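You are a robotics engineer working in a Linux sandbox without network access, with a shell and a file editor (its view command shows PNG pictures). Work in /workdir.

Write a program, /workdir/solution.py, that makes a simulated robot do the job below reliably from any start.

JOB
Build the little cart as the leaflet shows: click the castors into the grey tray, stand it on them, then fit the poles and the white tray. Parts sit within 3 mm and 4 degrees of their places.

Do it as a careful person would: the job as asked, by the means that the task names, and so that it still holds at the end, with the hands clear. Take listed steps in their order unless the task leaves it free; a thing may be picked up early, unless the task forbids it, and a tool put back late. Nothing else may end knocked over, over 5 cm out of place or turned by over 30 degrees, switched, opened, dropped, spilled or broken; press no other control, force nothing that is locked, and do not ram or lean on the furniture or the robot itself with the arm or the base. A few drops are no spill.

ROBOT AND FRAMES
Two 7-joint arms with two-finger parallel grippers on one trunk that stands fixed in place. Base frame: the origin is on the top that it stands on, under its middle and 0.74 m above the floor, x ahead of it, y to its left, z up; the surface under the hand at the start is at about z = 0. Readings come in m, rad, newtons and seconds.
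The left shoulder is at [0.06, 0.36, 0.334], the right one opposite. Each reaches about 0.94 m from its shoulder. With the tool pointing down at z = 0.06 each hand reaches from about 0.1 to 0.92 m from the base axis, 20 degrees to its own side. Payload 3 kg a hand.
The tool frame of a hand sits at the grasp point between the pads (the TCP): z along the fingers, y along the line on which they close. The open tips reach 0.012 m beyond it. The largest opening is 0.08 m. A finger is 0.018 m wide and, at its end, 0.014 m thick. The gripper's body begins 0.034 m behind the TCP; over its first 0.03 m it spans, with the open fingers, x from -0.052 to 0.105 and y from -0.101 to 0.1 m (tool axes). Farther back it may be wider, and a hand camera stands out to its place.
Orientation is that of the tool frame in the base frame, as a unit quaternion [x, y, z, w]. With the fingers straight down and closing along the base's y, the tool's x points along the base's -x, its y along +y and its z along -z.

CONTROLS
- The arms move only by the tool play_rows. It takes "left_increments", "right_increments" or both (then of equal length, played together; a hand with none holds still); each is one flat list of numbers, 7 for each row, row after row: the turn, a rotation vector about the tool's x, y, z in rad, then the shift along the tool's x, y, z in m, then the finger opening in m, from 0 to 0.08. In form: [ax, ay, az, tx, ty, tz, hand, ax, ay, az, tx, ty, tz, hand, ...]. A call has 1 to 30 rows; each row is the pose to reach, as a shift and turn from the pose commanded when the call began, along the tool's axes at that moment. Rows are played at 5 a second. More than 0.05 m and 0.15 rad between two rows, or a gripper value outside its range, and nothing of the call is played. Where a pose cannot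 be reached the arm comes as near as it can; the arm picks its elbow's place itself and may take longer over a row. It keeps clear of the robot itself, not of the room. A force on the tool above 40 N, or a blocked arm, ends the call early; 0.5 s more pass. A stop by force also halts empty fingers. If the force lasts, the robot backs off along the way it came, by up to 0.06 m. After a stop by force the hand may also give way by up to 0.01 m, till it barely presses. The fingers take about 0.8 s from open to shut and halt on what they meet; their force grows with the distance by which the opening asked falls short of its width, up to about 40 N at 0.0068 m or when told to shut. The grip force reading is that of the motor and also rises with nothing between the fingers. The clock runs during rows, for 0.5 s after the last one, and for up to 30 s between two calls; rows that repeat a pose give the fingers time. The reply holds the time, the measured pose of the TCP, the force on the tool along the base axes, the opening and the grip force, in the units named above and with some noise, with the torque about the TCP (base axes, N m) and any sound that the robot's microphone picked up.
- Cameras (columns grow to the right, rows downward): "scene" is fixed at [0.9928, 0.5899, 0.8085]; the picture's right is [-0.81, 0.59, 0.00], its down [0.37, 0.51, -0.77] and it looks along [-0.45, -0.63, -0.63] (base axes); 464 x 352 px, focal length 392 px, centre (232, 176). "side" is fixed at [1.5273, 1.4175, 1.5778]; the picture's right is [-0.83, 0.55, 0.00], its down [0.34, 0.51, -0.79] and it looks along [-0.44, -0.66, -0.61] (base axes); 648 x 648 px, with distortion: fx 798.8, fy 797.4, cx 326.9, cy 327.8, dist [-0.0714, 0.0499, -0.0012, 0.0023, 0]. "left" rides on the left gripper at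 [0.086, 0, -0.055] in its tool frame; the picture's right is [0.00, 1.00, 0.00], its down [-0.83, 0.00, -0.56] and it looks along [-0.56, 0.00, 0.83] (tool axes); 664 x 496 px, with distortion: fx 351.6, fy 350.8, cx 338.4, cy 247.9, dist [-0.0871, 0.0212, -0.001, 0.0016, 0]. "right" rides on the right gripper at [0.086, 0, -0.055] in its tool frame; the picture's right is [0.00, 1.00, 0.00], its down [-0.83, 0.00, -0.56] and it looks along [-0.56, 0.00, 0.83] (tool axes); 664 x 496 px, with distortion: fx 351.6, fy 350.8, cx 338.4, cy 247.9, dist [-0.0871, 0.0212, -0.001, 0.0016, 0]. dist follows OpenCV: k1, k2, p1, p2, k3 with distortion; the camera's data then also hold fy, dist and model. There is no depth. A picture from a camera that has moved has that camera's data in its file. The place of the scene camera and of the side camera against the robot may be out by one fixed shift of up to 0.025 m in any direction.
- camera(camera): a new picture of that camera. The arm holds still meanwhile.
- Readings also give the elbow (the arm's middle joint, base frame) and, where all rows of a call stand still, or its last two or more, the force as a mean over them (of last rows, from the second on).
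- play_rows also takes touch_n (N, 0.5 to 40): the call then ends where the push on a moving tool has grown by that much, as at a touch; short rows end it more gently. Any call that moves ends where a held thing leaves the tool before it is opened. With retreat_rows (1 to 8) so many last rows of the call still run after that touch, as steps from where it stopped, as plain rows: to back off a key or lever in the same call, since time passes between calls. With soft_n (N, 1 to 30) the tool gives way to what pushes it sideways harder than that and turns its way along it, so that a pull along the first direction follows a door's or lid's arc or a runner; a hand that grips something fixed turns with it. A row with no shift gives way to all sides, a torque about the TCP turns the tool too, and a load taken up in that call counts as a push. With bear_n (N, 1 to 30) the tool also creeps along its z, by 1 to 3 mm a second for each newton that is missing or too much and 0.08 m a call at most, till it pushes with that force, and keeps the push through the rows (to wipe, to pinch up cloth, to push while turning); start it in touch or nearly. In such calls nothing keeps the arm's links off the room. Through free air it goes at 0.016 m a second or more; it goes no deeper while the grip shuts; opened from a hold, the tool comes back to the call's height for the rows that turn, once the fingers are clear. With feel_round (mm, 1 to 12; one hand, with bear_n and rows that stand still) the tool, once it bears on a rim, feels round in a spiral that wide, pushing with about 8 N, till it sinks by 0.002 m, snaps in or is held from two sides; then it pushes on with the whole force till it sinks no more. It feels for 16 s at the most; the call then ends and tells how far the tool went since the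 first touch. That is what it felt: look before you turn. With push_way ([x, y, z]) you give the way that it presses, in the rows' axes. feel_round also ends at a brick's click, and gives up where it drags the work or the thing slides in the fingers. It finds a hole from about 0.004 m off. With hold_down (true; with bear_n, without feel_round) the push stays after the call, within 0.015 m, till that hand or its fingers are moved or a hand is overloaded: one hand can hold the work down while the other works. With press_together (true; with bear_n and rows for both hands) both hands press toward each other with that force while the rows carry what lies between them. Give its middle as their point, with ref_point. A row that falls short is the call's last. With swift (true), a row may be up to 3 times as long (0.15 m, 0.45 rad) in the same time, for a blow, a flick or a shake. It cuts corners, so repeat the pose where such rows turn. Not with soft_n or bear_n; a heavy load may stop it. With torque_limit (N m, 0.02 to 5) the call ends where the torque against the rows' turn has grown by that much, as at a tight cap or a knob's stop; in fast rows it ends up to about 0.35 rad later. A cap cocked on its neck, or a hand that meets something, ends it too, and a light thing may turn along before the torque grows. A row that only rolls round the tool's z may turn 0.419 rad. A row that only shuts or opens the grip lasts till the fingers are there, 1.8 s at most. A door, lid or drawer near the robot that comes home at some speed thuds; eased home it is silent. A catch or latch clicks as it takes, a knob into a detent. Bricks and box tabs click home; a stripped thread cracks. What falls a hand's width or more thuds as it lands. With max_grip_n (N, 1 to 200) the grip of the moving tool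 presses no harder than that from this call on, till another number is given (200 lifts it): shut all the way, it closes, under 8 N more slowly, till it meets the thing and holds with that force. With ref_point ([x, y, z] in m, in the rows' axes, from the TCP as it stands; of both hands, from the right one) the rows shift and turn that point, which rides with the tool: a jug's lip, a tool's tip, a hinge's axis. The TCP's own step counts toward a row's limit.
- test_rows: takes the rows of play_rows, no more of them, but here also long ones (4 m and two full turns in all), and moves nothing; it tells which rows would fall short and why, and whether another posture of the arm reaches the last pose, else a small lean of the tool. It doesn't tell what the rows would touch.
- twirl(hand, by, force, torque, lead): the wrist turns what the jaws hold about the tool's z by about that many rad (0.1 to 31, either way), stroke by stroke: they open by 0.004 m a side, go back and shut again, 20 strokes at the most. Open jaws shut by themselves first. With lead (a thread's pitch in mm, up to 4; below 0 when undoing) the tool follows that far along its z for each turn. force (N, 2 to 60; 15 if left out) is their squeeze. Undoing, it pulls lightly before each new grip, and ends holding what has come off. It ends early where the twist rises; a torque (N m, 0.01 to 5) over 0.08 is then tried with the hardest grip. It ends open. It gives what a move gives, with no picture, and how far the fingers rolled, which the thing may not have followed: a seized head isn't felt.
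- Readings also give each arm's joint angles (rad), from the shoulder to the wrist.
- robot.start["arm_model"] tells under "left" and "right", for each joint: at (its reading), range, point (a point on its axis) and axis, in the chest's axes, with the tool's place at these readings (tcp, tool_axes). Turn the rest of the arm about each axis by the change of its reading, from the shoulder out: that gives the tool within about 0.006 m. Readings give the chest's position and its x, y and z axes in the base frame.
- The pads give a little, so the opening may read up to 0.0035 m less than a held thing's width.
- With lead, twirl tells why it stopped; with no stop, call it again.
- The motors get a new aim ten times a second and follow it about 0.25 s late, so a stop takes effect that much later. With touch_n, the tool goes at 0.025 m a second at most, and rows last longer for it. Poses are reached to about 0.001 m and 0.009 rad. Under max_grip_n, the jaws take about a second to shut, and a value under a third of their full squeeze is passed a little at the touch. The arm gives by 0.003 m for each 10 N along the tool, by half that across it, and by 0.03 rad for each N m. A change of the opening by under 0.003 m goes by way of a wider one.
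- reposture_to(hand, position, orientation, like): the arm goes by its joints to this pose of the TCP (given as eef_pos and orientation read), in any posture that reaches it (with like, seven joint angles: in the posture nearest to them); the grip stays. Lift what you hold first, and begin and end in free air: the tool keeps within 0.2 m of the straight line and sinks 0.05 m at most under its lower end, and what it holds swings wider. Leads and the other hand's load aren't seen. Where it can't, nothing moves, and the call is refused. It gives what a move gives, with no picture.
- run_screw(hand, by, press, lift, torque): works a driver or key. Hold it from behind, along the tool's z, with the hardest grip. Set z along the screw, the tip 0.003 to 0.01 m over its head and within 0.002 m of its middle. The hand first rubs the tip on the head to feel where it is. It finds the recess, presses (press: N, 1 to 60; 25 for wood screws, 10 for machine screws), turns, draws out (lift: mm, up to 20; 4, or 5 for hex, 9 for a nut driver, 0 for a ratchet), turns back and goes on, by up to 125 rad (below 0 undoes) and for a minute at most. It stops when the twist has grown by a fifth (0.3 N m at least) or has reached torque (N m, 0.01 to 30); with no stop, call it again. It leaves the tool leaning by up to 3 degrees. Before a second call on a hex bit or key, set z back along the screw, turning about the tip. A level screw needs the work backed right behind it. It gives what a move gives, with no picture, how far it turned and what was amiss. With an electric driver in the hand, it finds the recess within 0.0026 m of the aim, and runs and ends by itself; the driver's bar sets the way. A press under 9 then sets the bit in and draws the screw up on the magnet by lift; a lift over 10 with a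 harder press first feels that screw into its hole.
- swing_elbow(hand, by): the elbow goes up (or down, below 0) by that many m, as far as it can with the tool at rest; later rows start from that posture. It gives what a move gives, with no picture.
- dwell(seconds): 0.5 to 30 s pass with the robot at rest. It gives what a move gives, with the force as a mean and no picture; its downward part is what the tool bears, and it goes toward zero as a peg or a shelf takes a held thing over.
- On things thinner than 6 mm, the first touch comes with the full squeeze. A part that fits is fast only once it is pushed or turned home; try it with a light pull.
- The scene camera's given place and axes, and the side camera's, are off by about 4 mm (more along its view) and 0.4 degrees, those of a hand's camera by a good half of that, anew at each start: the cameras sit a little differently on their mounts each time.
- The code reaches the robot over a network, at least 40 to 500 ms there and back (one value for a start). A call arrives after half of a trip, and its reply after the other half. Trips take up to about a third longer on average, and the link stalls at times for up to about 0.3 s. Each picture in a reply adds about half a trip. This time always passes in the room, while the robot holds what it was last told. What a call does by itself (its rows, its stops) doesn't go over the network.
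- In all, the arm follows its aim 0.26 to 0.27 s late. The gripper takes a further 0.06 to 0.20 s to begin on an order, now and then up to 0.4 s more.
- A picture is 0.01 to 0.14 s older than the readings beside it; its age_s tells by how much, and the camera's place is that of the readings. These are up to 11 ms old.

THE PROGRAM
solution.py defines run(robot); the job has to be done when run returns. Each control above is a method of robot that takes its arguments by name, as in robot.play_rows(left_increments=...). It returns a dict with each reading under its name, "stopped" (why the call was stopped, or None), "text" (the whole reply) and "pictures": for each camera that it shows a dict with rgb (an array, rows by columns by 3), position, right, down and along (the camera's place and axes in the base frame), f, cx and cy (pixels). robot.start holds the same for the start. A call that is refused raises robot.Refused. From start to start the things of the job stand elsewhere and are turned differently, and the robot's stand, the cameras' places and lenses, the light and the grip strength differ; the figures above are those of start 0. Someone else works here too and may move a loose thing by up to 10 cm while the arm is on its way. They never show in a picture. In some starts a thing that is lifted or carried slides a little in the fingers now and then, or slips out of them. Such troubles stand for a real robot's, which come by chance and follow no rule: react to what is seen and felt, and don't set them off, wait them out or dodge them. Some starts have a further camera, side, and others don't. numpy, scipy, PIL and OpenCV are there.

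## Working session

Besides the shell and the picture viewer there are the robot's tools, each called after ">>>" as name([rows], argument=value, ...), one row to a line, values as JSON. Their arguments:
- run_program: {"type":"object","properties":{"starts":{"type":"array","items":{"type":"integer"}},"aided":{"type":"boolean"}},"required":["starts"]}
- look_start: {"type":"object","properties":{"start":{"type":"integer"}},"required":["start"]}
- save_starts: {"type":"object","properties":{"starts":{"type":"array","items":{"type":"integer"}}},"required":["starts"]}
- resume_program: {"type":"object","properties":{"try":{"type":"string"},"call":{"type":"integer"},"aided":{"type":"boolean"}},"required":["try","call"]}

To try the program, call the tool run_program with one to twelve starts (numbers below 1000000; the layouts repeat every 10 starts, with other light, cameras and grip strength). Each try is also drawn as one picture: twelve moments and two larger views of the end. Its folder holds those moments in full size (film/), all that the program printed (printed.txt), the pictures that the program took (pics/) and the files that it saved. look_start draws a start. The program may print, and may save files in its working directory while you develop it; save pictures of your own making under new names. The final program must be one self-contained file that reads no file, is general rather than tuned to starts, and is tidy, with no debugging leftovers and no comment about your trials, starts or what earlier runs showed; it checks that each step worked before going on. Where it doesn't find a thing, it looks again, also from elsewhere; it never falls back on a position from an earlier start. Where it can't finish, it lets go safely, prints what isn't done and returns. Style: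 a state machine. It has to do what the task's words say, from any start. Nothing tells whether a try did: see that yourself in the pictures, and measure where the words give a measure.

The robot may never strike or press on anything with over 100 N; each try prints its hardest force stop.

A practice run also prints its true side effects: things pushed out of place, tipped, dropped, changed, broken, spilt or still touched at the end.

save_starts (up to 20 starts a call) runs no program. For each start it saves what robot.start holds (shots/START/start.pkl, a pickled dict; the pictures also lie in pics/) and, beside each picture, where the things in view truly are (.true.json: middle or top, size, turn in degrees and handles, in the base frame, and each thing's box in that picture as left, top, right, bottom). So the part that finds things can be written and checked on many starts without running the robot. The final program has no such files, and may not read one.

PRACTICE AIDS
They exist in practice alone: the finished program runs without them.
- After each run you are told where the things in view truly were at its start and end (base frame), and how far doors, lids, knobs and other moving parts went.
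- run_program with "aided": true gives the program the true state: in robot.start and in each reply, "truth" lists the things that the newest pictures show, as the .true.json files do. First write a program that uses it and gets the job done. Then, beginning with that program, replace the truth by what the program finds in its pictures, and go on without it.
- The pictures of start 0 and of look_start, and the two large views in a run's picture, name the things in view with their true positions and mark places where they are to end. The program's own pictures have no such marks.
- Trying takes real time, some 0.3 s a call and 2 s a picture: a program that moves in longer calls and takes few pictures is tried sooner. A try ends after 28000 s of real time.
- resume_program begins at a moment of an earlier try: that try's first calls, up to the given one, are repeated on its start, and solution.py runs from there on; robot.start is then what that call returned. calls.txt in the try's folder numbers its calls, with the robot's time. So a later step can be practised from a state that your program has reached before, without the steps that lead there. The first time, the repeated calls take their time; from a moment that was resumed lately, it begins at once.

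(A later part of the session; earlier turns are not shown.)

```bash
cd /workdir; cat src/a_geometry.py src/b_models.py
```

```text
"""Build the little cart: castors into the grey tray, turn it over, poles, white tray.

The parts are found by fitting models of them to the pictures of the hand cameras.  Moves
are planned against those models, and a state machine checks each step before the next.
Lengths are in metres and angles in degrees, unless a name or a docstring says otherwise.
"""
import copy
import itertools
from collections import namedtuple

import cv2
import numpy as np
from scipy.spatial.transform import Rotation


class Trouble(Exception):
    """A step did not go as planned."""


# ---------------------------------------------------------------------------- geometry

X, Y, Z = np.eye(3)
MM = 0.001
DOWN = np.diag([-1.0, 1.0, -1.0])


def unit(v):
    return np.asarray(v, float) / (np.linalg.norm(v, axis=-1, keepdims=True) + 1e-12)


def turn(axis, degrees):
    return cv2.Rodrigues(unit(axis) * np.radians(degrees))[0]


def pose(position=(0, 0, 0), rotation=None):
    result = np.eye(4)
    result[:3, 3] = position
    if rotation is not None:
        result[:3, :3] = rotation
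    return result


def inverse(frame):
    return pose(-frame[:3, :3].T @ frame[:3, 3], frame[:3, :3].T)


def apply(frame, points):
    return np.asarray(points, float) @ frame[:3, :3].T + frame[:3, 3]


def shifted(frame, shift):
    return pose(frame[:3, 3] + shift, frame[:3, :3])


def twist(values):
    """The pose given by a shift and a rotation vector (rad)."""
    return pose(values[:3], cv2.Rodrigues(np.array(values[3:6], float))[0])


def rotation_vector(rotation):
    return cv2.Rodrigues(np.ascontiguousarray(rotation))[0].ravel()


def angle_between(a, b):
    return float(np.degrees(np.arccos(np.clip(unit(a) @ unit(b), -1, 1))))


def gap_between(a, b):
    """Distance and angle between two poses."""
    angle = np.linalg.norm(rotation_vector(a[:3, :3].T @ b[:3, :3]))
    return float(np.linalg.norm(a[:3, 3] - b[:3, 3])), float(np.degrees(angle))


def heading(vector):
    return float(np.degrees(np.arctan2(vector[1], vector[0])))


def wrapped(degrees, period=360.0):
    return (degrees + period / 2) % period - period / 2


def axes(z, x_hint=None):
    """The rotation whose z is given and whose x lies nearest to the hint."""
    z = unit(z)
    if x_hint is None:
        x_hint = X if abs(z[0]) < 0.9 else Y
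    y = unit(np.cross(z, x_hint))
    return np.column_stack([np.cross(y, z), y, z])


def tool(position, yaw=0.0, pitch=0.0):
    """A tool pose: fingers down, pitched about their closing line, turned about the vertical."""
    return pose(position, turn(Z, yaw) @ turn(Y, pitch) @ DOWN)


def tilt(frame):
    """How far a tool leans from fingers down."""
    return angle_between(frame[:3, 2], -Z)


def yaw_and_lean(frame):
    """A tool's orientation as a turn about the vertical and a lean (rad) from fingers down."""
    rotation = frame[:3, :3] @ DOWN
    yaw = np.degrees(np.arctan2(rotation[1, 0] - rotation[0, 1], rotation[0, 0] + rotation[1, 1]))
    return yaw, rotation_vector(turn(Z, -yaw) @ rotation)


def glide(start, end, step, swing, extra_turn=0.0):
    """The poses along a straight move, at most a step and a swing (degrees) apart."""
    (yaw, lean), (end_yaw, end_lean) = yaw_and_lean(start), yaw_and_lean(end)
    spin = wrapped(end_yaw - yaw) + extra_turn
    way = end[:3, 3] - start[:3, 3]
    angle = np.hypot(spin, np.degrees(np.linalg.norm(end_lean - lean)))
    count = int(np.ceil(max(np.linalg.norm(way) / step, angle / swing, 1)))
    return [pose(start[:3, 3] + share * way,
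                 turn(Z, yaw + share * spin) @ cv2.Rodrigues(lean + share * (end_lean - lean))[0] @ DOWN)
            for share in np.arange(1, count + 1) / count]


class Solid:
    """A box, or a rod along its own z, for lines of sight and for clearances."""

    def __init__(self, frame, half, is_rod=False):
        self.frame, self.half, self.is_rod = frame, np.array(half, float), is_rod

    def moved(self, frame):
        return Solid(frame @ self.frame, self.half, self.is_rod)

    def distance(self, points):
        local = np.abs((points - self.frame[:3, 3]) @ self.frame[:3, :3])
        if self.is_rod:
            over = np.stack([np.hypot(local[..., 0], local[..., 1]), local[..., 2]], -1) - self.half[1:]
        else:
            over = local - self.half
        return np.linalg.norm(np.maximum(over, 0), axis=-1) + np.minimum(over.max(-1), 0)

    def hides(self, eye, points, grown=0.0):
        """Which of the points lie behind this solid, seen from the eye."""
        half = np.maximum(self.half + grown, 1e-5)
        start = (eye - self.frame[:3, 3]) @ self.frame[:3, :3]
        ray = (points - eye) @ self.frame[:3, :3] + 1e-12
        a, b = (-half - start) / ray, (half - start) / ray
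        enter, leave = np.minimum(a, b), np.maximum(a, b)
        if not self.is_rod:
            enter, leave = enter.max(-1), leave.min(-1)
            return (enter < leave) & (enter < 1) & (leave > 0)
        square = (ray[..., :2] ** 2).sum(-1)
        middle = -(ray[..., :2] * start[..., :2]).sum(-1) / square
        spread = middle ** 2 - ((start[..., :2] ** 2).sum(-1) - half[0] ** 2) / square
        root = np.sqrt(np.maximum(spread, 0))
        enter, leave = np.maximum(enter[..., 2], middle - root), np.minimum(leave[..., 2], middle + root)
        return (spread > 0) & (enter < leave) & (enter < 1) & (leave > 0)

    def skin(self, spacing):
        """Points that cover the surface, and their outward normals."""
        def spread(half):
            return np.linspace(-half, half, int(np.ceil(2 * half / spacing)) + 1)

        points, normals = [], []
        if self.is_rod:
            radius, half = self.half[1:]
            for r, heights, on_end in [(radius, spread(half), False)] + [
                    (r, (-half, half), True) for r in np.arange(radius - spacing / 2, 0, -spacing)]:
                around = np.linspace(0, 2 * np.pi, max(4, int(2 * np.pi * r / spacing)), endpoint=False)
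                for a, z in itertools.product(around, heights):
                    points.append([r * np.cos(a), r * np.sin(a), z])
                    normals.append(Z * np.sign(z) if on_end else [np.cos(a), np.sin(a), 0])
        else:
            for k, side in itertools.product(range(3), (-1, 1)):
                ranges = [[side * h] if i == k else spread(h) for i, h in enumerate(self.half)]
                face = list(itertools.product(*ranges))
                points += face
                normals += [side * np.eye(3)[k]] * len(face)
        return apply(self.frame, points), np.array(normals) @ self.frame[:3, :3].T


def box(xs, ys, zs):
    """A box from its ranges in mm."""
    ranges = np.array([xs, ys, zs], float) * MM
    return Solid(pose(ranges.mean(1)), np.abs(ranges[:, 1] - ranges[:, 0]) / 2)


def rod(a, b, radius):
    """A rod from its ends and radius in mm."""
    a, b = np.array(a, float) * MM, np.array(b, float) * MM
    return Solid(pose((a + b) / 2, axes(b - a)), [radius * MM, radius * MM, np.linalg.norm(b - a) / 2], True)


def hidden(solids, eye, points, grown=0.0):
    """Which of the points lie behind one of the solids, seen from the eye."""
    result, sights = np.zeros(len(points), bool), unit(points - eye)
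    for solid in solids:
        centre = solid.frame[:3, 3] - eye
        beside = centre @ centre - np.linalg.norm(solid.half + abs(grown)) ** 2
        near = np.flatnonzero(sights @ centre > (np.sqrt(beside) if beside > 0 else -np.inf))
        if len(near):
            result[near] |= solid.hides(eye, points[near], grown)
    return result


def skin_of(solids, spacing):
    return np.vstack([solid.skin(spacing)[0] for solid in solids])


def clearance(solids, points, limit=0.05):
    """The least distance from the points to the solids, counted up to a limit."""
    points = points.reshape(-1, 3)
    low, high = points.min(0), points.max(0)
    for solid in solids:
        reach = np.abs(solid.frame[:3, :3]) @ solid.half + max(limit, 0)
        near_low, near_high = solid.frame[:3, 3] - reach, solid.frame[:3, 3] + reach
        if (near_low < high).all() and (near_high > low).all():
            near = points[((points > near_low) & (points < near_high)).all(1)]
            if len(near):
                limit = min(limit, solid.distance(near).min())
    return limit


# ------------------------------------------------------------------------------ models
# An edge is a set of rows: point, tangent, outward direction, and whether the outward side
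# is the brighter (1), the darker (-1) or either (0).  Shapes are written in mm.

def ring(centre, axis, radius, shade=0, arc=(0, 360), spacing=2.0, x_hint=None):
    count = max(3, int(np.radians(arc[1] - arc[0]) * radius / spacing))
    a = np.radians(arc[0] + (np.arange(count) + 0.5) / count * (arc[1] - arc[0]))
    frame = axes(axis, x_hint)
    outward = np.column_stack([np.cos(a), np.sin(a), 0 * a]) @ frame.T
    points = (np.array(centre) + radius * outward) * MM
    return np.column_stack([points, np.cross(frame[:, 2], outward), outward, np.full(count, shade)])


def line(a, b, outward, shade=0, spacing=6.0):
    a, b = np.array(a, float), np.array(b, float)
    count = max(2, int(np.linalg.norm(b - a) / spacing))
    points = (a + ((np.arange(count) + 0.5) / count)[:, None] * (b - a)) * MM
    return np.column_stack([points, np.tile(np.r_[unit(b - a), unit(outward), shade], (count, 1))])


def outline(xs, ys, z, corner=0.0, shade=0, spacing=6.0):
    """A level rectangle with rounded corners."""
    edges = []
    for x, side in zip(xs, (-X, X)):
        edges.append(line((x, ys[0] + corner, z), (x, ys[1] - corner, z), side, shade, spacing))
    for y, side in zip(ys, (-Y, Y)):
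        edges.append(line((xs[0] + corner, y, z), (xs[1] - corner, y, z), side, shade, spacing))
    if corner:
        for (i, j), start in zip(((1, 1), (0, 1), (0, 0), (1, 0)), range(0, 360, 90)):
            centre = (xs[i] + corner * (1 - 2 * i), ys[j] + corner * (1 - 2 * j), z)
            edges.append(ring(centre, Z, corner, shade, (start, start + 90), spacing / 2))
    return np.vstack(edges)


class Model:
    """The solids of a thing, its fixed edges, and the rods whose flanks show as edges.

    A flank is (rod, shade, lowest z, highest z).  The screens are what hides an edge.
    """

    def __init__(self, solids, edges, flanks=(), spacing=2.0, screens=None):
        self.solids, self.edges, self.flanks, self.spacing = solids, np.vstack(edges), flanks, spacing
        self.screens = solids if screens is None else screens

    def at(self, frame):
        return [solid.moved(frame) for solid in self.solids]

    def seen_from(self, eye):
        """The edges that show from a point given in the model's own frame."""
        edges = [self.edges]
        for solid, shade, lowest, highest in self.flanks:
            centre, axis, (radius, half) = solid.frame[:3, 3], solid.frame[:3, 2], solid.half[1:]
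            toward = (eye - centre) - ((eye - centre) @ axis) * axis
            cosine = radius / (np.linalg.norm(toward) + 1e-9)
            for side in (-1, 1) if cosine < 0.9 else ():
                outward = cosine * unit(toward) + side * np.sqrt(1 - cosine ** 2) * np.cross(axis, unit(toward))
                ends = [(centre + radius * outward + end * half * axis) / MM for end in (-1, 1)]
                flank = line(*ends, outward, shade, self.spacing)
                edges.append(flank[(flank[:, 2] > lowest * MM) & (flank[:, 2] < highest * MM)])
        edges = np.vstack(edges)
        return edges[~hidden(self.screens, eye, edges[:, :3], -0.3 * MM)]


# A tray: origin between the tops of its corner posts, z out of the open side, x along it.
CORNERS = [(-124, -79), (124, -79), (124, 79), (-124, 79)]
GREY_HEIGHT = 0.042
GREY_RIM = -0.006
GREY_BELLY = -0.030
WHITE_HEIGHT = 0.041
RIB_Y = 0.040
WALL_Y = 0.093
SOCKET_DEPTH = 0.024
WHITE_SOCKET_DEPTH = 0.020


def tray(height, rim, belly, edges):
    shell = [box((-137, 137), (-92, 92), (belly, belly + 4))]
    for side in (-1, 1):
        shell += [box((-126, 126), (92 * side, 95 * side), (belly, rim)),
                  box((137 * side, 140 * side), (-81, 81), (belly, rim)),
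                  box((-100, 100), (38 * side, 42 * side), (-height, belly))]
    posts = [rod((x, y, -height), (x, y, 0), 12) for x, y in CORNERS]
    cores = [rod((x, y, 2.5 - height), (x, y, -2.5), 12) for x, y in CORNERS]
    edges = edges + [outline((-140, 140), (-95, 95), z, 16) for z in (rim, belly)]
    return Model(shell + posts, edges, [(post, 0, -height, belly - 1) for post in posts], 2.5, shell + cores)


GREY_BELLY_UP = tray(42, -6, -30, [ring((x, y, -42), Z, 12, -1) for x, y in CORNERS]
                     + [ring((x, y, -40.7), Z, 4.2, 1, spacing=1.0) for x, y in CORNERS]
                     + [outline((-100, 100), (y - 2, y + 2), -42, 0, -1) for y in (-40, 40)])
GREY_UPRIGHT = tray(42, -6, -30, [ring((x, y, 0), Z, 12, -1) for x, y in CORNERS]
                    + [ring((x, y, -0.7), Z, 8.7, 1) for x, y in CORNERS]
                    + [outline((-137, 137), (-92, 92), -6, 13, 1)])
WHITE_UPRIGHT = tray(41, 0, -24, [ring((x, y, -1), Z, 12, -1) for x, y in CORNERS]
                     + [outline((-137, 137), (-92, 92), 0, 13, 1)])

# The parts board: origin under its middle, x from the poles' block to the castors' block.
BOARD_BLOCKS = [((-155, 155), (-95, 95), 9), ((15, 135), (-70, 70), 24), ((-140, -20), (-70, 70), 39)]
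BOARD = Model([box(xs, ys, (0, z)) for xs, ys, z in BOARD_BLOCKS],
              [outline(xs, ys, z) for xs, ys, z in BOARD_BLOCKS])

# A castor: origin in the middle of the axle, z along the stem, x toward the stem's side.
WHEEL_RADIUS = 0.0205
WHEEL_WIDTH = 0.036
SHOULDER = np.array([0.010, 0.0, 0.0265])
STEM_TIP = np.array([0.010, 0.0, 0.0385])
WHEEL = rod((0, -18, 0), (0, 18, 0), 20.5)
HOOD = rod((0, -16.9, 0), (0, 16.9, 0), 22.4)
HOOD_LIP = -5.0
NECK = rod((10, 0, 10), (10, 0, 26.5), 10)
STEM = rod((10, 0, 26.5), (10, 0, 38.5), 3.9)
TAB = box((-29.2, -16), (-3.4, 3.4), (11.2, 14.7))


def castor():
    edges = [ring((10, 0, 26.4), Z, 9.8, spacing=1.5), ring((10, 0, 38.2), Z, 3.5, spacing=0.7)]
    edges += [line((-29.2, -3.4, z), (-29.2, 3.4, z), -X, 0, 1.5) for z in (11.2, 14.7)]
    flanks = [(rod((0, -4.1, 0), (0, 4.1, 0), 19.8), 0, -30, HOOD_LIP), (HOOD, 0, HOOD_LIP, 30),
              (NECK, 0, 17, 25.5), (STEM, 0, 26.5, 37.5)]
    for side in (-1, 1):
        hub = ring((0, 4.1 * side, 0), Y, 19.8, -1, (16, 164), 1.5, X)
        hub[:, 6:9] = side * Y
        edges += [hub, ring((0, 17.55 * side, 0), Y, 20.05, 1, (16, 164), 1.5, X),
                  ring((0, 17.7 * side, 0), Y, 20, 1, (167, 373), 2, X),
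                  ring((0, 16.9 * side, 0), Y, 22.4, 0, (167, 373), 2, X)]
        edges += [line((x * side, -16.9, z), (x * side, 16.9, z), -Z, 0, 2) for x, z in ((21.83, -5.04), (20.36, -4.7))]
        edges += [line((-29.2, 3.4 * side, z), (-19, 3.4 * side, z), side * Y, 0, 1.5) for z in (11.2, 14.7)]
        flanks.append((rod((0, 4.1 * side, 0), (0, 16.5 * side, 0), 20.5), 1, -30, HOOD_LIP))
    screens = [rod((0, -17.5, 0), (0, 17.5, 0), 19.6), rod((10, 0, 10), (10, 0, 26), 9.7),
               rod((10, 0, 26), (10, 0, 38), 3.6), TAB]
    screens += [rod((x, -16.8, z), (x, 16.8, z), 17.5) for x, z in ((-3.7, 2.8), (0, 4.6), (3.7, 2.8))]
    return Model([rod((0, -18, 1), (0, 18, 1), 21.5), NECK, STEM], edges, flanks, 1.5, screens)


def castor_paint():
    """Rows of point, normal and paint on a castor: 0 is dark, 1 light, 2 either of them, 3 red."""
    def painted(solid, paint, spacing, keep):
        points, normals = solid.skin(spacing * MM)
        return np.column_stack([points, normals, np.full(len(points), paint)])[keep(points, np.abs(normals[:, 1]) > 0.9)]

    def tread(points, on_end):
        return ~on_end & (points[:, 2] < (HOOD_LIP - 1) * MM)

    def outside(points, _):
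        return HOOD.distance(points) > 0

    return np.vstack([
        painted(rod((0, -15.6, 0), (0, -6.8, 0), 20), 0, 4.5, tread),
        painted(rod((0, 6.8, 0), (0, 15.6, 0), 20), 0, 4.5, tread),
        painted(rod((0, -2, 0), (0, 2, 0), 19.5), 1, 4.5, tread),
        painted(rod((0, -17.5, 0), (0, 17.5, 0), 19.5), 0, 4.5, lambda _, on_end: on_end),
        painted(rod((0, -15, 0), (0, 15, 0), 22), 1, 4.5, lambda p, on_end: ~on_end & (p[:, 2] > (HOOD_LIP + 1) * MM)),
        painted(rod((10, 0, 10), (10, 0, 25.5), 9), 2, 4.5, outside),
        painted(rod((10, 0, 28), (10, 0, 37), 3), 2, 3.0, outside),
        painted(box((-28.5, -20), (-2.4, 2.4), (12, 14)), 3, 2.5, outside)])


CASTOR = castor()
CASTOR_PAINT = castor_paint()

# A pole: origin in its middle, z along it.
POLE_LENGTH = 0.180
POLE_RADIUS = 0.008
POLE = Model([rod((0, 0, -90), (0, 0, 90), 8)], [ring((0, 0, z), Z, 7.6, spacing=1.5) for z in (-89.6, 89.6)],
             [(rod((0, 0, -88), (0, 0, 88), 8), 0, -90, 90)], spacing=4.0)


# Where the parts sit on the board and in the grey tray, in the frames of these.
BOARD_CASTOR_SEATS = [pose(np.array([x, y, 25]) * MM, turn(X, 180)) @ pose(-SHOULDER) for x in (115, 35) for y in (40, -40)]
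BOARD_POLE_SEATS = [pose(np.array([x, y, 99]) * MM) for x in (-45, -115) for y in (40, -40)]
CART_CASTOR_SEATS = [pose([x * MM, y * MM, -GREY_HEIGHT], turn(Z, 90)) @ pose(-SHOULDER) for x, y in CORNERS]
CART_POLE_SEATS = [pose([x * MM, y * MM, POLE_LENGTH / 2 - SOCKET_DEPTH]) for x, y in CORNERS]


def finger_solids(opening):
    """The two fingers in the tool's frame."""
    inner = opening / 2 / MM
    solids = []
    for side in (-1, 1):
        solids.append(box((-9, 9), (side * inner, side * (inner + 14)), (-8, 12)))
        shank = pose(np.array([0, side * (inner + 16), -19]) * MM, turn(X, 26 * side))
        solids.append(Solid(shank, np.array([10.5, 4.5, 15]) * MM))
        solids.append(box((-11, 11), (side * (inner + 11), side * (inner + 27)), (-36, -24)))
    return solids


CAMERA_AT = np.array([0.086, 0.0, -0.055])
CAMERA_LOOKS = unit([-0.56, 0.0, 0.83])
HAND_SOLIDS = [box((-21, 21), (-101, 101), (-70, -34)), box((-29, 29), (-101, 101), (-108, -70)),
               box((-53, -21), (-19, 19), (-79, -41)), rod((25, 0, -95), (88, 0, -70), 6),
               Solid(pose(np.array([93, 0, -65]) * MM, turn(Y, -34)), np.array([13, 17, 13]) * MM),
               box((-38, 38), (-94, 0), (-150, -110)), box((-6, 6), (0, 104), (-130, -108)),
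               rod((0, 0, -108), (0, 0, -260), 46)]
```

```bash
cd /workdir; cat src/c_pictures.py src/d_search.py
```

```text
# ---------------------------------------------------------------------------- pictures

# Tints are log(red / green) and log(blue / green), counted from white.
WOOD = np.array([0.21, -0.30])
RED = np.array([0.60, -0.10])


class Lens:
    """What is learnt about one hand camera: how it sits on its mount, and its colours."""

    def __init__(self):
        self.correction = np.eye(4)
        self.white = None
        self.table = None

    def learn_colours(self, pictures):
        """Take white from the open fingers, and the table's tint from the commonest one below."""
        shanks = [(0.0105, 0.0565 * side, -0.02) for side in (-1, 1)]
        self.white = np.median([p.read(p.colours, p.project(apply(p.tool, shanks))) for p in pictures], (0, 1))
        spots = np.array(list(itertools.product(np.arange(0.3, 0.7, 0.01), np.arange(-0.6, 0.5, 0.01), [0.0])))
        tints = np.vstack([p.read(p.tint, p.project(spots[p.shows(spots)])) for p in pictures])
        tints = tints[(np.linalg.norm(tints, axis=1) > 0.12) & (tints @ WOOD < 0.5 * WOOD @ WOOD)]
        if len(tints) < 100:
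            raise Trouble("the table top does not show")
        self.table = np.median(tints, 0)


class Picture:
    """One picture of a hand camera, with the solids of the robot and of the hand's load that block its view."""

    def __init__(self, data, lens, tool_pose, robot=(), load=()):
        self.lens, self.tool, self.robot, self.load = lens, tool_pose, robot, load
        self.rgb = data["rgb"].astype(np.float32)
        left, _, right = np.linalg.svd(np.column_stack([data["right"], data["down"], data["along"]]))
        self.given = pose(data["position"], left @ right)
        self.focal = np.array([data["f"], data.get("fy", data["f"])], float)
        self.centre = np.array([data["cx"], data["cy"]], float) - 0.5
        self.dist = np.array(data.get("dist", np.zeros(5)), float)
        self.size = np.array(self.rgb.shape[1::-1])
        self.smooth = cv2.GaussianBlur(self.rgb, (0, 0), 0.7)
        logs = np.log(self.smooth + 6)
        self.colours = np.dstack([logs[..., ::2] - logs[..., 1:2], logs.mean(-1)])

    @property
    def tint(self):
        return self.colours[..., :2] - self.lens.white[:2]

    def share_of(self, tint):
        """How far each pixel is on the way from white to this tint, from 0 to 1."""
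        return np.clip(self.tint @ (tint / (tint @ tint)), 0, 1).astype(np.float32)

    @property
    def frame(self):
        return self.given @ self.lens.correction

    @property
    def eye(self):
        return self.frame[:3, 3]

    def pixels(self, local):
        """Where points given in the camera's own frame show."""
        depth = np.maximum(local[..., 2], 1e-3)
        x, y = np.clip(local[..., 0] / depth, -2, 2), np.clip(local[..., 1] / depth, -2, 2)
        k1, k2, p1, p2, k3 = self.dist
        r2 = x * x + y * y
        radial = 1 + r2 * (k1 + r2 * (k2 + r2 * k3))
        bent = np.stack([x * radial + 2 * p1 * x * y + p2 * (r2 + 2 * x * x),
                         y * radial + p1 * (r2 + 2 * y * y) + 2 * p2 * x * y], -1)
        return np.where((local[..., 2] > 0.01)[..., None], bent * self.focal + self.centre, -1e3)

    def project(self, points):
        return self.pixels(apply(inverse(self.frame), points))

    def inside(self, pixels, margin=3):
        return ((pixels > margin) & (pixels < self.size - 1 - margin)).all(-1)

    def shows(self, points, screens=()):
        """Which points are in the picture and behind neither the robot, its load nor the given solids."""
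        shown = self.inside(self.project(points))
        for solids, grown in ((self.robot, 2 * MM), (self.load, MM), (screens, -0.5 * MM)):
            shown[shown] = ~hidden(solids, self.eye, points[shown], grown)
        return shown

    def of_the_load(self):
        """The same picture, for a look at what the hand holds."""
        twin = copy.copy(self)
        twin.load = ()
        return twin

    @staticmethod
    def read(image, pixels):
        flat = pixels.reshape(-1, 2).astype(np.float32)
        count = len(flat)
        flat = np.vstack([flat, np.zeros((256 - count % 256, 2), np.float32)]).reshape(-1, 256, 2)
        values = cv2.remap(image, flat, None, cv2.INTER_LINEAR, borderMode=cv2.BORDER_REPLICATE)
        return values.reshape(-1, *image.shape[2:])[:count].reshape(pixels.shape[:-1] + image.shape[2:])

    def step_across(self, pixels, normals, shades, reach):
        """Look along the normals for the step in colour that best matches each edge point.

        Returns how far out it lies, in pixels, and how strong it is.
        """
        far = np.ceil(2.5 * reach.max(initial=1.0)) + 1.5
        offsets = np.arange(-far, far + 0.1, 0.5)
        spots = pixels[:, None] + offsets[:, None] * normals[:, None]
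        along = normals[:, None, ::-1] * (1, -1)
        colours = sum(self.read(self.smooth, spots + k * along) for k in (-1, 0, 1)) / 3
        change = colours[:, 2:] - colours[:, :-2]
        level = colours.mean((1, 2))[:, None] + 25
        bright = change.mean(-1)
        tint = np.linalg.norm(change - bright[..., None], axis=-1)
        wanted = np.where(shades[:, None] * bright >= 0, np.abs(bright), 0)
        strength = np.hypot(wanted, 1.5 * tint) / level
        before, middle, after = strength[:, :-2], strength[:, 1:-1], strength[:, 2:]
        places = offsets[2:-2]
        merit = np.where((middle >= before) & (middle > after), np.sqrt(middle), 0)
        best = (merit * np.exp(-0.5 * (places / reach[:, None]) ** 2)).argmax(1)
        rows = np.arange(len(pixels))
        before, middle, after = before[rows, best], middle[rows, best], after[rows, best]
        fine = np.clip(0.25 * (before - after) / np.minimum(before - 2 * middle + after, -1e-6), -0.25, 0.25)
        return places[best] + fine, middle * (merit[rows, best] > 0)


class Sighting:
    """The edges of a model matched to one picture."""

    def __init__(self, picture, model, to_camera, within=0.0, screens=()):
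        self.picture = picture
        edges = model.seen_from(inverse(to_camera)[:3, 3])
        edges = edges[picture.shows(apply(picture.frame @ to_camera, edges[:, :3]), screens)]
        self.points = edges[:, :3]
        pixels = self.project(to_camera)
        tangents, outward = (picture.pixels(apply(to_camera, self.points + 0.1 * MM * edges[:, k:k + 3])) - pixels
                             for k in (3, 6))
        normals = unit(tangents)[:, ::-1] * (1, -1)
        self.normals = normals * np.where((normals * outward).sum(1) < 0, -1, 1)[:, None]
        self.reach = np.clip(within * picture.focal[0] / apply(to_camera, self.points)[:, 2], 1.0, 20.0)
        self.offsets, self.strengths = picture.step_across(pixels, self.normals, edges[:, 9], self.reach)
        self.targets = (pixels * self.normals).sum(1) + self.offsets
        self.weights = np.clip(self.strengths / 0.05, 0, 1)

    def project(self, to_camera):
        return self.picture.pixels(apply(to_camera, self.points))

    def misses(self, to_camera):
        return (self.project(to_camera) * self.normals).sum(1) - self.targets

    def agreeing(self):
        return (np.abs(self.offsets) < 1.0) * np.clip(self.strengths / 0.03, 0, 1)


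def adjust(views, to_camera, sigmas, spread, screens=()):
    """Find the values that lay the models' edges on those of the pictures.

    views lists (picture, model); to_camera(values, k) is the model's pose in the camera of
    view k; sigmas is the scatter expected of each value, and spread how far an edge may lie
    from its place at first.  Returns the values and the sightings at them.
    """
    sigmas = np.array(sigmas, float)
    values = np.zeros(len(sigmas))
    nudges = np.eye(len(sigmas)) * 1e-5

    def sight(within):
        return [Sighting(picture, model, to_camera(values, k), within, screens)
                for k, (picture, model) in enumerate(views)]

    for within in [spread, *np.geomspace(spread, 0.0004, 2 + int(np.log(spread / 0.0004) / 0.5)), 0.0]:
        sightings = sight(within)

        def misses(at):
            return np.concatenate([s.misses(to_camera(at, k)) for k, s in enumerate(sightings)])

        miss = misses(values)
        slopes = np.column_stack([(misses(values + nudge) - miss) / 1e-5 for nudge in nudges])
        trust = np.concatenate([s.weights for s in sightings]) * 0.25
        reach = np.concatenate([s.reach for s in sightings])
        step = np.zeros(len(sigmas))
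        for _ in range(5):
            weights = trust / (1 + ((miss + slopes @ step) / (0.5 * reach)) ** 2) ** 2
            weighted = slopes.T * weights
            step = -np.linalg.solve(weighted @ slopes + np.diag(sigmas ** -2), weighted @ miss + values / sigmas ** 2)
        values = values + step
    return values, sight(0.0)


def support(sightings):
    """The share of the edge points in view that lie on an edge of the picture."""
    agreeing = np.concatenate([s.agreeing() for s in sightings])
    return float(agreeing.sum() / max(len(agreeing), 40))


FLAT = (0.02, 0.02, 0.0003, 0.001, 0.001, 0.1)
IN_A_HOLE = (0.002, 0.002, 0.001, 0.02, 0.02, 0.1)
NEAR = (0.003, 0.003, 0.003, 0.05, 0.05, 0.05)
IN_HAND = (0.004, 0.004, 0.004, 0.08, 0.08, 0.08)
FREE = (0.02, 0.02, 0.02, 0.2, 0.2, 0.2)


def fit(model, guess, pictures, sigmas=FREE, spread=0.005, screens=()):
    """The pose near the guess at which the model matches the pictures, and its support."""
    starts = [inverse(picture.frame) @ guess for picture in pictures]
    values, sightings = adjust([(picture, model) for picture in pictures], lambda v, k: starts[k] @ twist(v),
                               sigmas, spread, screens)
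    return guess @ twist(values), support(sightings)


def calibrate(lens, pictures, model, guess):
    """Correct the camera's seat on its mount from views of one tray from several sides."""
    starts = [inverse(picture.given) @ guess for picture in pictures]
    before = inverse(lens.correction)
    values, sightings = adjust([(picture, model) for picture in pictures],
                               lambda v, k: twist(v[:6]) @ before @ starts[k] @ twist(v[6:]),
                               (0.003,) * 3 + (0.005,) * 3 + FLAT, 0.006)
    lens.correction = inverse(twist(values[:6]) @ before)
    return guess @ twist(values[6:]), support(sightings)


# --------------------------------------------------------------------------- searching

CELL = 0.004
CELLS = np.dstack(np.meshgrid(np.arange(0.1, 0.9, CELL), np.arange(-0.85, 0.75, CELL), indexing="ij"))


def from_above(pictures, height, measure, screens=()):
    """For each picture, the measure at the cells of a level plane; masked where they are hidden."""
    points = np.dstack([CELLS, np.full(CELLS.shape[:2], height)])
    return np.ma.array([p.read(measure(p), p.project(points)) for p in pictures],
                       mask=[~p.shows(points, screens) for p in pictures])


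def tablelike(picture):
    return picture.share_of(picture.lens.table)


def woodlike(picture):
    return picture.share_of(WOOD)


def plasticlike(picture):
    return 1 - np.maximum(tablelike(picture), woodlike(picture))


def rectangles(image, half, count):
    """The poses of the best few rectangles that are bright within and dark all round."""
    reach = int((np.hypot(*half) + 0.03) / CELL)
    spots = np.dstack(np.mgrid[-reach:reach + 1, -reach:reach + 1]) * CELL
    yaws, scores = np.arange(0, 180, 4), []
    for yaw in yaws:
        beyond = (np.abs(spots @ turn(Z, yaw)[:2, :2]) - half).max(-1)
        within, around = (beyond < 0) * (1 + 2.0 * (beyond > -0.02)), (beyond > 0) & (beyond < 0.02)
        scores.append(cv2.filter2D(image, -1, within / within.sum() - around / around.sum()))
    best, found = np.max(scores, 0), []
    for _ in range(count):
        cell = np.unravel_index(best.argmax(), best.shape)
        found.append(pose([*CELLS[cell], 0], turn(Z, yaws[np.argmax(scores, 0)[cell]])))
        best[np.linalg.norm(CELLS - CELLS[cell], axis=-1) < 0.12] = -1
    return found


def search(model, pictures, measure, height, half, stances):
    """Find a thing with a rectangular outline at this height that stands in one of the stances."""
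    image = from_above(pictures, height, measure).mean(0).filled(0.3).astype(np.float32)
    fits = [fit(model, spot @ stance, pictures, FLAT, 0.01) for spot in rectangles(image, half, 3) for stance in stances]
    return max(fits, key=lambda found: found[1])


def paints_in(picture, around, screens):
    """How much better than its surroundings each pixel near a point matches each of a castor's paints."""
    red = np.clip((picture.tint[..., 0] - 0.3) / 0.15, 0, 1)
    plastic = np.clip(2 * plasticlike(picture) - 0.5, 0, 1) * (1 - red)
    level = picture.colours[..., 2]
    patch = around + np.array(list(itertools.product(np.arange(-0.06, 0.06, 0.002), repeat=2))) @ picture.frame.T[:2, :3]
    pixels, open_to_view = picture.project(patch), picture.shows(patch, screens)
    own = pixels[open_to_view & (np.linalg.norm(patch - around, axis=1) < 0.028)]
    levels = picture.read(level, own)[picture.read(plastic, own) > 0.5]
    light = np.clip((level - np.percentile(levels if len(levels) else level, 90) + 0.75) / 0.35, 0, 1)
    paints = 2 * np.dstack([plastic * (1 - light), plastic * light - 3 * red, plastic, red]).astype(np.float32) - 1
    beside = pixels[open_to_view & (np.linalg.norm(patch - around, axis=1) > 0.04)]
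    paints -= (picture.read(paints, beside) + 1).clip(0).sum(0) / max(2 * len(beside), 1)
    for pixel in pixels[~open_to_view].astype(int):
        cv2.circle(paints, tuple(pixel), 4, (0, 0, 0, 0), -1)
    return paints


def castor_likeness(rotations, centres, views):
    """How well castors at these poses match the colours of the pictures; 1 at best."""
    points, normals, kinds = CASTOR_PAINT[:, :3], CASTOR_PAINT[:, 3:6], CASTOR_PAINT[:, 6].astype(int)
    total = 0
    for picture, paints in views:
        eyes = np.einsum("fij,fi->fj", rotations, picture.eye - centres)[:, None]
        facing = np.maximum(unit(eyes)[:, 0] @ normals.T, 0)
        facing[:, kinds >= 2] *= ~HOOD.hides(eyes, points[kinds >= 2])
        facing[:, kinds == 1] *= ~TAB.hides(eyes, points[kinds == 1], 1.5 * MM)
        pixels = picture.project(points @ rotations.transpose(0, 2, 1) + centres[:, None])
        total += (picture.read(paints, pixels)[:, np.arange(len(kinds)), kinds] * facing).sum(1) / facing.sum(1)
    return total / len(views)


def locate_castor(near, pictures, screens=()):
    """The pose of a castor that lies anyhow near a point, and how sure that is.

    Poses from all round climb toward a better match of colours; the best are fitted to the edges.
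    """
    views = [(picture, paints_in(picture, near, screens)) for picture in pictures]
    random = np.random.default_rng(0)
    rotations = Rotation.from_quat(random.normal(size=(1500, 4))).as_matrix()
    centres = near + random.normal(size=(1500, 3)) * (0.006, 0.006, 0.002)
    scores = castor_likeness(rotations, centres, views)
    for survivors, size in zip(np.geomspace(700, 6, 50).astype(int), np.geomspace(1, 0.25, 50)):
        count = max(survivors, 120)
        kept = np.resize(np.argsort(-scores)[:survivors], count)
        rotations, centres, scores = rotations[kept], centres[kept], scores[kept]
        turned = rotations @ Rotation.from_rotvec(random.normal(size=(count, 3)) * 0.2 * size).as_matrix()
        turned[random.random(count) < 0.1] *= (-1, -1, 1)
        moved = centres + random.normal(size=(count, 3)) * 0.004 * size
        tried = castor_likeness(turned, moved, views)
        better = tried > scores
        rotations[better], centres[better], scores[better] = turned[better], moved[better], tried[better]
    fits = [fit(CASTOR, pose(centres[k], rotations[k]), pictures, FREE, 0.002, screens) for k in np.argsort(-scores)[:4]]
    return max(fits, key=lambda f: f[1] + castor_likeness(f[0][None, :3, :3], f[0][None, :3, 3], views)[0])


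def table_top(pictures):
    """The cells that belong to the table, what stands on it included."""
    green = (from_above(pictures, 0.0, tablelike).mean(0).filled(0) > 0.6).astype(np.uint8)
    green = cv2.morphologyEx(green, cv2.MORPH_OPEN, np.ones((4, 4)))
    count, labels, sizes, _ = cv2.connectedComponentsWithStats(green)
    large = np.isin(labels, [k for k in range(1, count) if sizes[k, cv2.CC_STAT_AREA] * CELL ** 2 > 0.01])
    if not large.any():
        raise Trouble("the table top does not show")
    return cv2.fillConvexPoly(np.zeros_like(green), cv2.convexHull(cv2.findNonZero(large.astype(np.uint8))), 1)


def unexplained(pictures, table, solids):
    """The patches of the table that are covered by something other than these solids, as lists of places."""
    points, layers = np.dstack([CELLS, np.full(CELLS.shape[:2], WHEEL_RADIUS)]), []
    table = cv2.erode(table, np.ones((5, 5))).astype(np.float32)
    grown = [Solid(solid.frame, solid.half + 0.004, solid.is_rod) for solid in solids]
    for p in pictures:
        behind = p.eye + (points - p.eye) * p.eye[2] / (p.eye[2] - WHEEL_RADIUS)
        shown = p.read(table, (behind[..., 1::-1] - CELLS[0, 0, ::-1]) / CELL) > 0.9
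        shown[shown] = p.shows(behind[shown], grown)
        layers.append(np.ma.array(1 - p.read(tablelike(p), p.project(points)), mask=~shown))
    covered = (np.ma.array(layers).mean(0).filled(0) > 0.55).astype(np.uint8)
    count, labels = cv2.connectedComponents(cv2.morphologyEx(covered, cv2.MORPH_OPEN, np.ones((3, 3))))
    return [CELLS[labels == k] for k in range(1, count) if (labels == k).sum() * CELL ** 2 > 0.0002]
```

```bash
cd /workdir; cat src/e_arms.py src/f_scene.py
```

```text
# -------------------------------------------------------------------------------- arms

class Chain:
    """The joints of one arm, to foresee what it reaches and where its links will be."""

    LINKS = ((1, 3, 0.07), (3, 4, 0.065), (4, 6, 0.06))

    def __init__(self, model, chest, tool_pose):
        self.at = np.array(model["at"])
        self.low, self.high = np.array(model["range"]).T + [[0.06], [-0.06]]
        self.points = apply(chest, model["point"])
        self.axes = unit(np.array(model["axis"]) @ chest[:3, :3].T)
        self.tool = tool_pose

    def forward(self, joints):
        frame, points, directions = np.eye(4), [], []
        for point, axis, change in zip(self.points, self.axes, joints - self.at):
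            points.append(frame[:3, :3] @ point + frame[:3, 3])
            directions.append(frame[:3, :3] @ axis)
            rotation = cv2.Rodrigues(axis * change)[0]
            frame = frame @ pose(point - rotation @ point, rotation)
        return frame @ self.tool, np.array(points), np.array(directions)

    def follow(self, poses, joints):
        """The joint angles at the end of a path and the joints' places along it, or None."""
        places = []
        for target in poses:
            for _ in range(12):
                frame, points, directions = self.forward(joints)
                miss = np.r_[target[:3, 3] - frame[:3, 3], 0.3 * rotation_vector(target[:3, :3] @ frame[:3, :3].T)]
                if miss @ miss < 0.002 ** 2:
                    break
                freedom = np.clip(np.minimum(joints - self.low, self.high - joints) / 0.3, 0.15, 1)
                slopes = np.vstack([np.cross(directions, frame[:3, 3] - points).T, 0.3 * directions.T]) * freedom
                step = freedom * (slopes.T @ np.linalg.solve(slopes @ slopes.T + 2e-4 * np.eye(6), miss))
                joints = np.clip(joints + step / max(1.0, np.abs(step).max() / 0.3), self.low, self.high)
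            else:
                return None
            places.append(points)
        return joints, np.array(places)

    def links(self, joints):
        points = self.forward(joints)[1] / MM
        return [rod(points[a], points[b], radius / MM) for a, b, radius in self.LINKS]

    def link_clearance(self, places, solids):
        shares = np.linspace(0, 1, 6)[:, None, None]
        return min(clearance(solids, places[:, a] + shares * (places[:, b] - places[:, a]), radius + 0.05) - radius
                   for a, b, radius in self.LINKS[1:])


HAND_SKIN = skin_of(HAND_SOLIDS, 0.012)


def hand_points(opening, load=()):
    """Points on the hand, its fingers and its load, in the tool's frame."""
    return np.vstack([HAND_SKIN, skin_of(finger_solids(opening), 0.006)] + [solid.skin(0.014)[0] for solid in load])


def camera_pose(position, yaw, pitch):
    """The tool pose that puts the hand's camera at this position."""
    frame = tool(position, yaw, pitch)
    return shifted(frame, -frame[:3, :3] @ CAMERA_AT)


class Rig:
    """The robot and its newest readings."""

    def __init__(self, robot):
        self.robot, self.reading = robot, robot.start
        self.left, self.right = Arm(self, "left"), Arm(self, "right")

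    def call(self, control, **arguments):
        try:
            self.reading = getattr(self.robot, control)(**arguments)
        except self.robot.Refused as refusal:
            raise Trouble(f"{control} was refused: {refusal}") from refusal
        return self.reading


class Arm:
    """One arm with its gripper and its camera.  Its load is a list of solids in the tool's frame."""

    TRAVEL_MARGIN = 0.025

    def __init__(self, rig, side):
        self.rig, self.side = rig, side
        self.sign = 1 if side == "left" else -1
        self.lens = Lens()
        self.opening = 0.08
        self.bias = np.zeros(3)
        self.load = []
        self.heard_click = False
        self.aim = self.tool
        start = rig.robot.start
        chest = pose(start["chest position"], np.array(start["chest axes"]).T)
        self.chain = Chain(start["arm_model"][side], chest, self.tool)

    def read(self, name):
        return np.array(self.rig.reading[f"{self.side}_{name}"], float)

    @property
    def other(self):
        return self.rig.right if self is self.rig.left else self.rig.left

    @property
    def tool(self):
        return pose(self.read("eef_pos") + self.bias, Rotation.from_quat(self.read("orientation")).as_matrix())

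    @property
    def width(self):
        return float(self.read("grip_width"))

    @property
    def joints(self):
        return self.read("joint angles")

    @property
    def solids(self):
        return self.placed(HAND_SOLIDS + finger_solids(self.width)) + self.chain.links(self.joints)

    def placed(self, solids):
        return [solid.moved(self.tool) for solid in solids]

    def look(self):
        """Take a picture.  The camera's place also tells the small bias of the tool's reading."""
        data = self.rig.robot.camera(camera=self.side)["pictures"][self.side]
        change = np.array(data["position"]) - apply(self.tool, CAMERA_AT)
        self.bias, self.aim = self.bias + change, shifted(self.aim, change)
        return Picture(data, self.lens, self.tool, self.placed(finger_solids(self.width)) + self.other.solids,
                       self.placed(self.load) + self.other.placed(self.other.load))

    def play(self, poses, **options):
        """Go through the poses; returns why the arm stopped early, or None.

        Rows count from the commanded pose, which is not reported.  The aim keeps track of it
        and is drawn a little toward the measured pose after each call.
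        """
        while poses:
            start, rows = self.aim, []
            for target in poses[:30]:
                change = inverse(start) @ target
                rows.append([*rotation_vector(change[:3, :3]), *change[:3, 3], self.opening])
                if np.linalg.norm(rows[-1][:3]) > 2.8:
                    break
            reply = self.rig.call("play_rows", **{f"{self.side}_increments": np.ravel(rows).tolist()}, **options)
            self.heard_click |= "snap" in reply["text"] or "click" in reply["text"]
            end, poses = poses[len(rows) - 1], poses[len(rows):]
            miss = inverse(end) @ self.tool
            miss = np.r_[miss[:3, 3], rotation_vector(miss[:3, :3])]
            if "on the row's line" in (reply["stopped"] or "") and gap_between(start, end)[1] < 1:
                way = unit(end[:3, 3] - start[:3, 3])
                self.aim = shifted(end, way * (way @ (self.tool[:3, 3] - end[:3, 3])))
                return reply["stopped"]
            if reply["stopped"] or "bear_n" in options:
                self.aim = self.tool
                return reply["stopped"]
            if np.linalg.norm(miss[:3]) > 0.012 or np.linalg.norm(miss[3:]) > 0.06:
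                self.aim = end
                return "it fell short"
            self.aim = end @ twist(0.3 * miss)
        return None

    def run(self, poses, **options):
        stopped = self.play(poses, **options)
        if stopped:
            raise Trouble(f"the {self.side} arm stopped: {stopped}")

    def move(self, target, step=0.03, **options):
        self.run(glide(self.aim, target, step, 6), **options)

    def shift(self, way, step=0.03, **options):
        self.move(shifted(self.aim, way), step, **options)

    def feel(self, target, force, step=0.005):
        """Move toward the target until something is touched; tells whether something was."""
        stopped = self.play(glide(self.aim, target, step, 2), touch_n=force)
        if stopped and "force" not in stopped:
            raise Trouble(f"the {self.side} arm stopped: {stopped}")
        return bool(stopped)

    def grip(self, opening, **options):
        self.opening = opening
        self.play([self.aim] * 3, **options)
        return self.width

    def route(self, start, joints, target, points, solids, then=()):
        """The lowest clear path for these points of the tool, after which the further poses are reached.

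        Returns the path and the joint angles after the further poses, or None.
        """
        solids = solids + self.other.solids + self.other.placed(self.other.load)

        def room(poses):
            return clearance(solids, np.array([apply(frame, points) for frame in poses]))

        end_margin = min(0.008, room([start]), room([target])) - 0.002
        spin = wrapped(yaw_and_lean(target)[0] - yaw_and_lean(start)[0])
        for extra_turn in (0.0, -360.0 * np.sign(spin)):
            for height in np.arange(max(start[2, 3], target[2, 3]), 0.56, 0.025):
                lifted, above = (shifted(end, (height - end[2, 3]) * Z) for end in (start, target))
                if room(glide(lifted, above, 0.02, 5, extra_turn)) < self.TRAVEL_MARGIN:
                    continue
                if room(glide(start, lifted, 0.02, 5) + glide(above, target, 0.02, 5)) < end_margin:
                    break
                path = (glide(start, lifted, 0.03, 7) + glide(lifted, above, 0.035, 7, extra_turn)
                        + glide(above, target, 0.012, 7))
                followed = self.chain.follow(path + list(then), joints)
                if followed is None:
                    break
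                if self.chain.link_clearance(followed[1], solids) > 0.005:
                    return path, followed[0]
        return None

    def try_travel(self, target, solids, then=()):
        """Go to the target if there is a clear way; tells whether there was."""
        points = hand_points(max(self.opening, self.width), self.load)
        route = self.route(self.aim, self.joints, target, points, solids, then)
        if route:
            self.run(route[0])
        return bool(route)

    def travel(self, target, solids, then=()):
        if not self.try_travel(target, solids, then):
            raise Trouble(f"the {self.side} arm has no clear way")

    def raise_elbow(self):
        self.rig.call("swing_elbow", hand=self.side, by=0.3)


# ------------------------------------------------------------------------------- scene

SURE = 0.5
HALF_TURN = pose(rotation=turn(Z, 180))
BELLY_UP = pose(rotation=turn(X, 180))
CART_HEIGHT = 0.089
TOP_ABOVE_CART = POLE_LENGTH - SOCKET_DEPTH - WHITE_SOCKET_DEPTH + WHITE_HEIGHT
TRAY_HALF = (0.140, 0.095)
TABLE = box((-1000, 2000), (-2000, 2000), (-1000, 0))
UNKNOWN = box((0, 800), (-800, 600), (-1000, 200))
STRAY = Model([rod((0, 0, -21), (0, 0, 32), 36)], [np.zeros((0, 10))])


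class Thing:
    """A thing of the job.  It may ride on a carrier: another thing, or an arm."""

    def __init__(self, kind, model, frame=np.eye(4), carrier=None):
        self.kind, self.model = kind, model
        self.put(frame, carrier)

    def put(self, frame, carrier):
        self.carrier = carrier
        self.local = inverse(self.base) @ frame

    @property
    def base(self):
        if self.carrier is None:
            return np.eye(4)
        return self.carrier.tool if isinstance(self.carrier, Arm) else self.carrier.frame

    @property
    def frame(self):
        return self.base @ self.local

    @property
    def centre(self):
        return self.frame[:3, 3]

    @property
    def solids(self):
        return self.model.at(self.frame)

    @property
    def holder(self):
        """The arm that bears it, or None."""
        return self.carrier.holder if isinstance(self.carrier, Thing) else self.carrier


def wall_at(y):
    return box((-1000, 2000), (-2000, y / MM - 5), (0, 2000))


def leaflet_wedge(patch):
    """The leaflet as a slab that leans back from the front edge of its patch on the table."""
    corners = cv2.approxPolyDP(cv2.convexHull(patch.astype(np.float32)), 0.006, True)[:, 0]
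    sides = [(a, b) for a, b in zip(corners, np.roll(corners, 1, 0))]
    a, b = max(sides, key=lambda side: abs(side[0][1] - side[1][1]) + 3 * (side[0][0] + side[1][0]))
    yaw = np.clip(wrapped(heading(b - a) - 90, 180), -30, 30)
    local = patch @ turn(Z, yaw)[:2, :2]
    low, high = local.min(0), local.max(0)
    foot = pose(rotation=turn(Z, yaw)) @ pose([high[0], (low[1] + high[1]) / 2, 0], turn(Y, -24))
    return Solid(foot @ pose([-0.1, 0, 0.15]), [0.1, max((high[1] - low[1]) / 2, 0.21) + 0.01, 0.15])


class Scene:
    """What is known of the table and of the things on it."""

    def __init__(self):
        self.grey = Thing("grey tray", GREY_BELLY_UP, pose(rotation=turn(Z, 90)) @ BELLY_UP)
        self.white = Thing("white tray", WHITE_UPRIGHT)
        self.board = Thing("board", BOARD)
        self.things, self.unknown = [], [UNKNOWN]
        self.table = np.zeros(CELLS.shape[:2], np.uint8)
        self.wall = wall_at(-0.68)
        self.leaflet = leaflet_wedge(np.array([[0.33, -0.33], [0.33, 0.27], [0.3, 0.0]]))

    def on(self, carrier, kind=None):
        return [thing for thing in self.things if thing.carrier is carrier and kind in (None, thing.kind)]

    def whole(self, thing):
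        """The solids of a thing and of all that rides on it."""
        return thing.solids + [solid for rider in self.on(thing) for solid in self.whole(rider)]

    def screens(self, *left_out):
        return [solid for thing in self.things if not thing.holder and thing not in left_out for solid in thing.solids]

    def obstacles(self, *left_out):
        return [TABLE, self.wall, self.leaflet] + self.unknown + self.screens(*left_out)

    @property
    def upright(self):
        return self.grey.model is GREY_UPRIGHT

    def confirm(self, thing, pictures, sigmas=FLAT, spreads=(0.004, 0.012)):
        """Fit a thing near its known pose and keep the result, if the pictures bear it out."""
        screens = self.screens(thing) + [solid for rider in self.on(thing) if rider.holder for solid in rider.solids]
        best, share = thing.frame, 0.0
        for spread in spreads:
            frame, share_now = fit(thing.model, thing.frame, pictures, sigmas, spread, screens)
            if share_now > share:
                best, share = frame, share_now
            if share > 0.7:
                break
        if share > SURE:
            thing.put(best, thing.carrier)
        return share > SURE

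    def update(self, pictures):
        """Take stock from pictures of the whole table.  What is in a hand or clicked in is kept."""
        self.things = [thing for thing in self.things if thing.holder or thing.carrier is self.grey]
        self.table |= table_top(pictures)
        self.wall = wall_at(CELLS[self.table > 0][:, 1].min())
        self.find_board(pictures)
        self.find_trays(pictures)
        self.find_the_rest(pictures)
        self.unknown = []

    def find(self, thing, frame, pictures):
        """Enter a tray or the board at this pose, if the pictures bear it out."""
        if thing is not self.board and frame[:3, 0] @ thing.frame[:3, 0] < 0:
            frame = frame @ HALF_TURN
        thing.put(frame, None)
        if not self.confirm(thing, pictures):
            raise Trouble(f"the {thing.kind} is not found")
        self.things = [other for other in self.things if other is not thing] + [thing]

    def find_board(self, pictures):
        self.find(self.board, search(BOARD, pictures, woodlike, 0.009, (0.155, 0.095), (pose(), HALF_TURN))[0], pictures)
        parts = [Thing("pole", POLE, self.board.frame @ seat, self.board) for seat in BOARD_POLE_SEATS]
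        parts += [Thing("castor", CASTOR, self.board.frame @ seat, self.board) for seat in BOARD_CASTOR_SEATS]
        self.things += parts
        for part in parts:
            if not self.confirm(part, pictures, IN_A_HOLE, (0.003,)):
                self.things.remove(part)

    def find_trays(self, pictures):
        def best(*choices):
            found = [(search(model, pictures, plasticlike, stance[2, 3] + rim, TRAY_HALF, [stance]), model)
                     for model, stance, rim in choices]
            (frame, _), model = max(found, key=lambda result: result[0][1])
            return frame, model

        grey, white = self.grey, self.white
        if not white.holder:
            heights = [WHITE_HEIGHT] + [CART_HEIGHT + TOP_ABOVE_CART] * (len(self.on(grey, "pole")) == 4)
            self.find(white, best(*[(WHITE_UPRIGHT, pose(height * Z), 0) for height in heights])[0], pictures)
            if white.centre[2] > CART_HEIGHT:
                grey.put(shifted(white.frame, -TOP_ABOVE_CART * Z), None)
                self.things.append(grey)
                white.put(white.frame, grey)
                return
        if not grey.holder:
            stances = [(GREY_BELLY_UP, BELLY_UP, -GREY_BELLY)]
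            if len(self.on(grey, "castor")) == 4:
                stances.append((GREY_UPRIGHT, pose(CART_HEIGHT * Z), GREY_RIM))
            frame, grey.model = best(*stances)
            self.find(grey, frame, pictures)
            for pole in self.on(grey, "pole"):
                if not self.confirm(pole, pictures, IN_A_HOLE, (0.003,)):
                    self.things.remove(pole)

    def find_the_rest(self, pictures):
        """Enter the leaflet, and whatever lies loose on the table."""
        for patch in unexplained(pictures, self.table, self.screens()):
            middle, spans = patch.mean(0), np.ptp(patch, axis=0)
            if spans[1] > 0.25 or len(patch) * CELL ** 2 > 0.008:
                self.leaflet = leaflet_wedge(patch)
            else:
                self.things.append(Thing("stray", STRAY, pose([*middle, WHEEL_RADIUS])))

    def clear_spots(self, radius, near, left_out=()):
        """Places on the table with this much room round them, the nearest to a point first."""
        inland = cv2.distanceTransform(np.pad(self.table, 1), cv2.DIST_L2, 3)[1:-1, 1:-1] * CELL
        spots = CELLS[::10, ::10][inland[::10, ::10] > max(radius, 0.06)]
        points = np.column_stack([spots, np.full(len(spots), 0.005)])
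        room = np.min([solid.distance(points) for solid in self.obstacles(*left_out) if solid is not TABLE], axis=0)
        return sorted(spots[room > radius], key=lambda spot: np.linalg.norm(spot - near[:2]))
```

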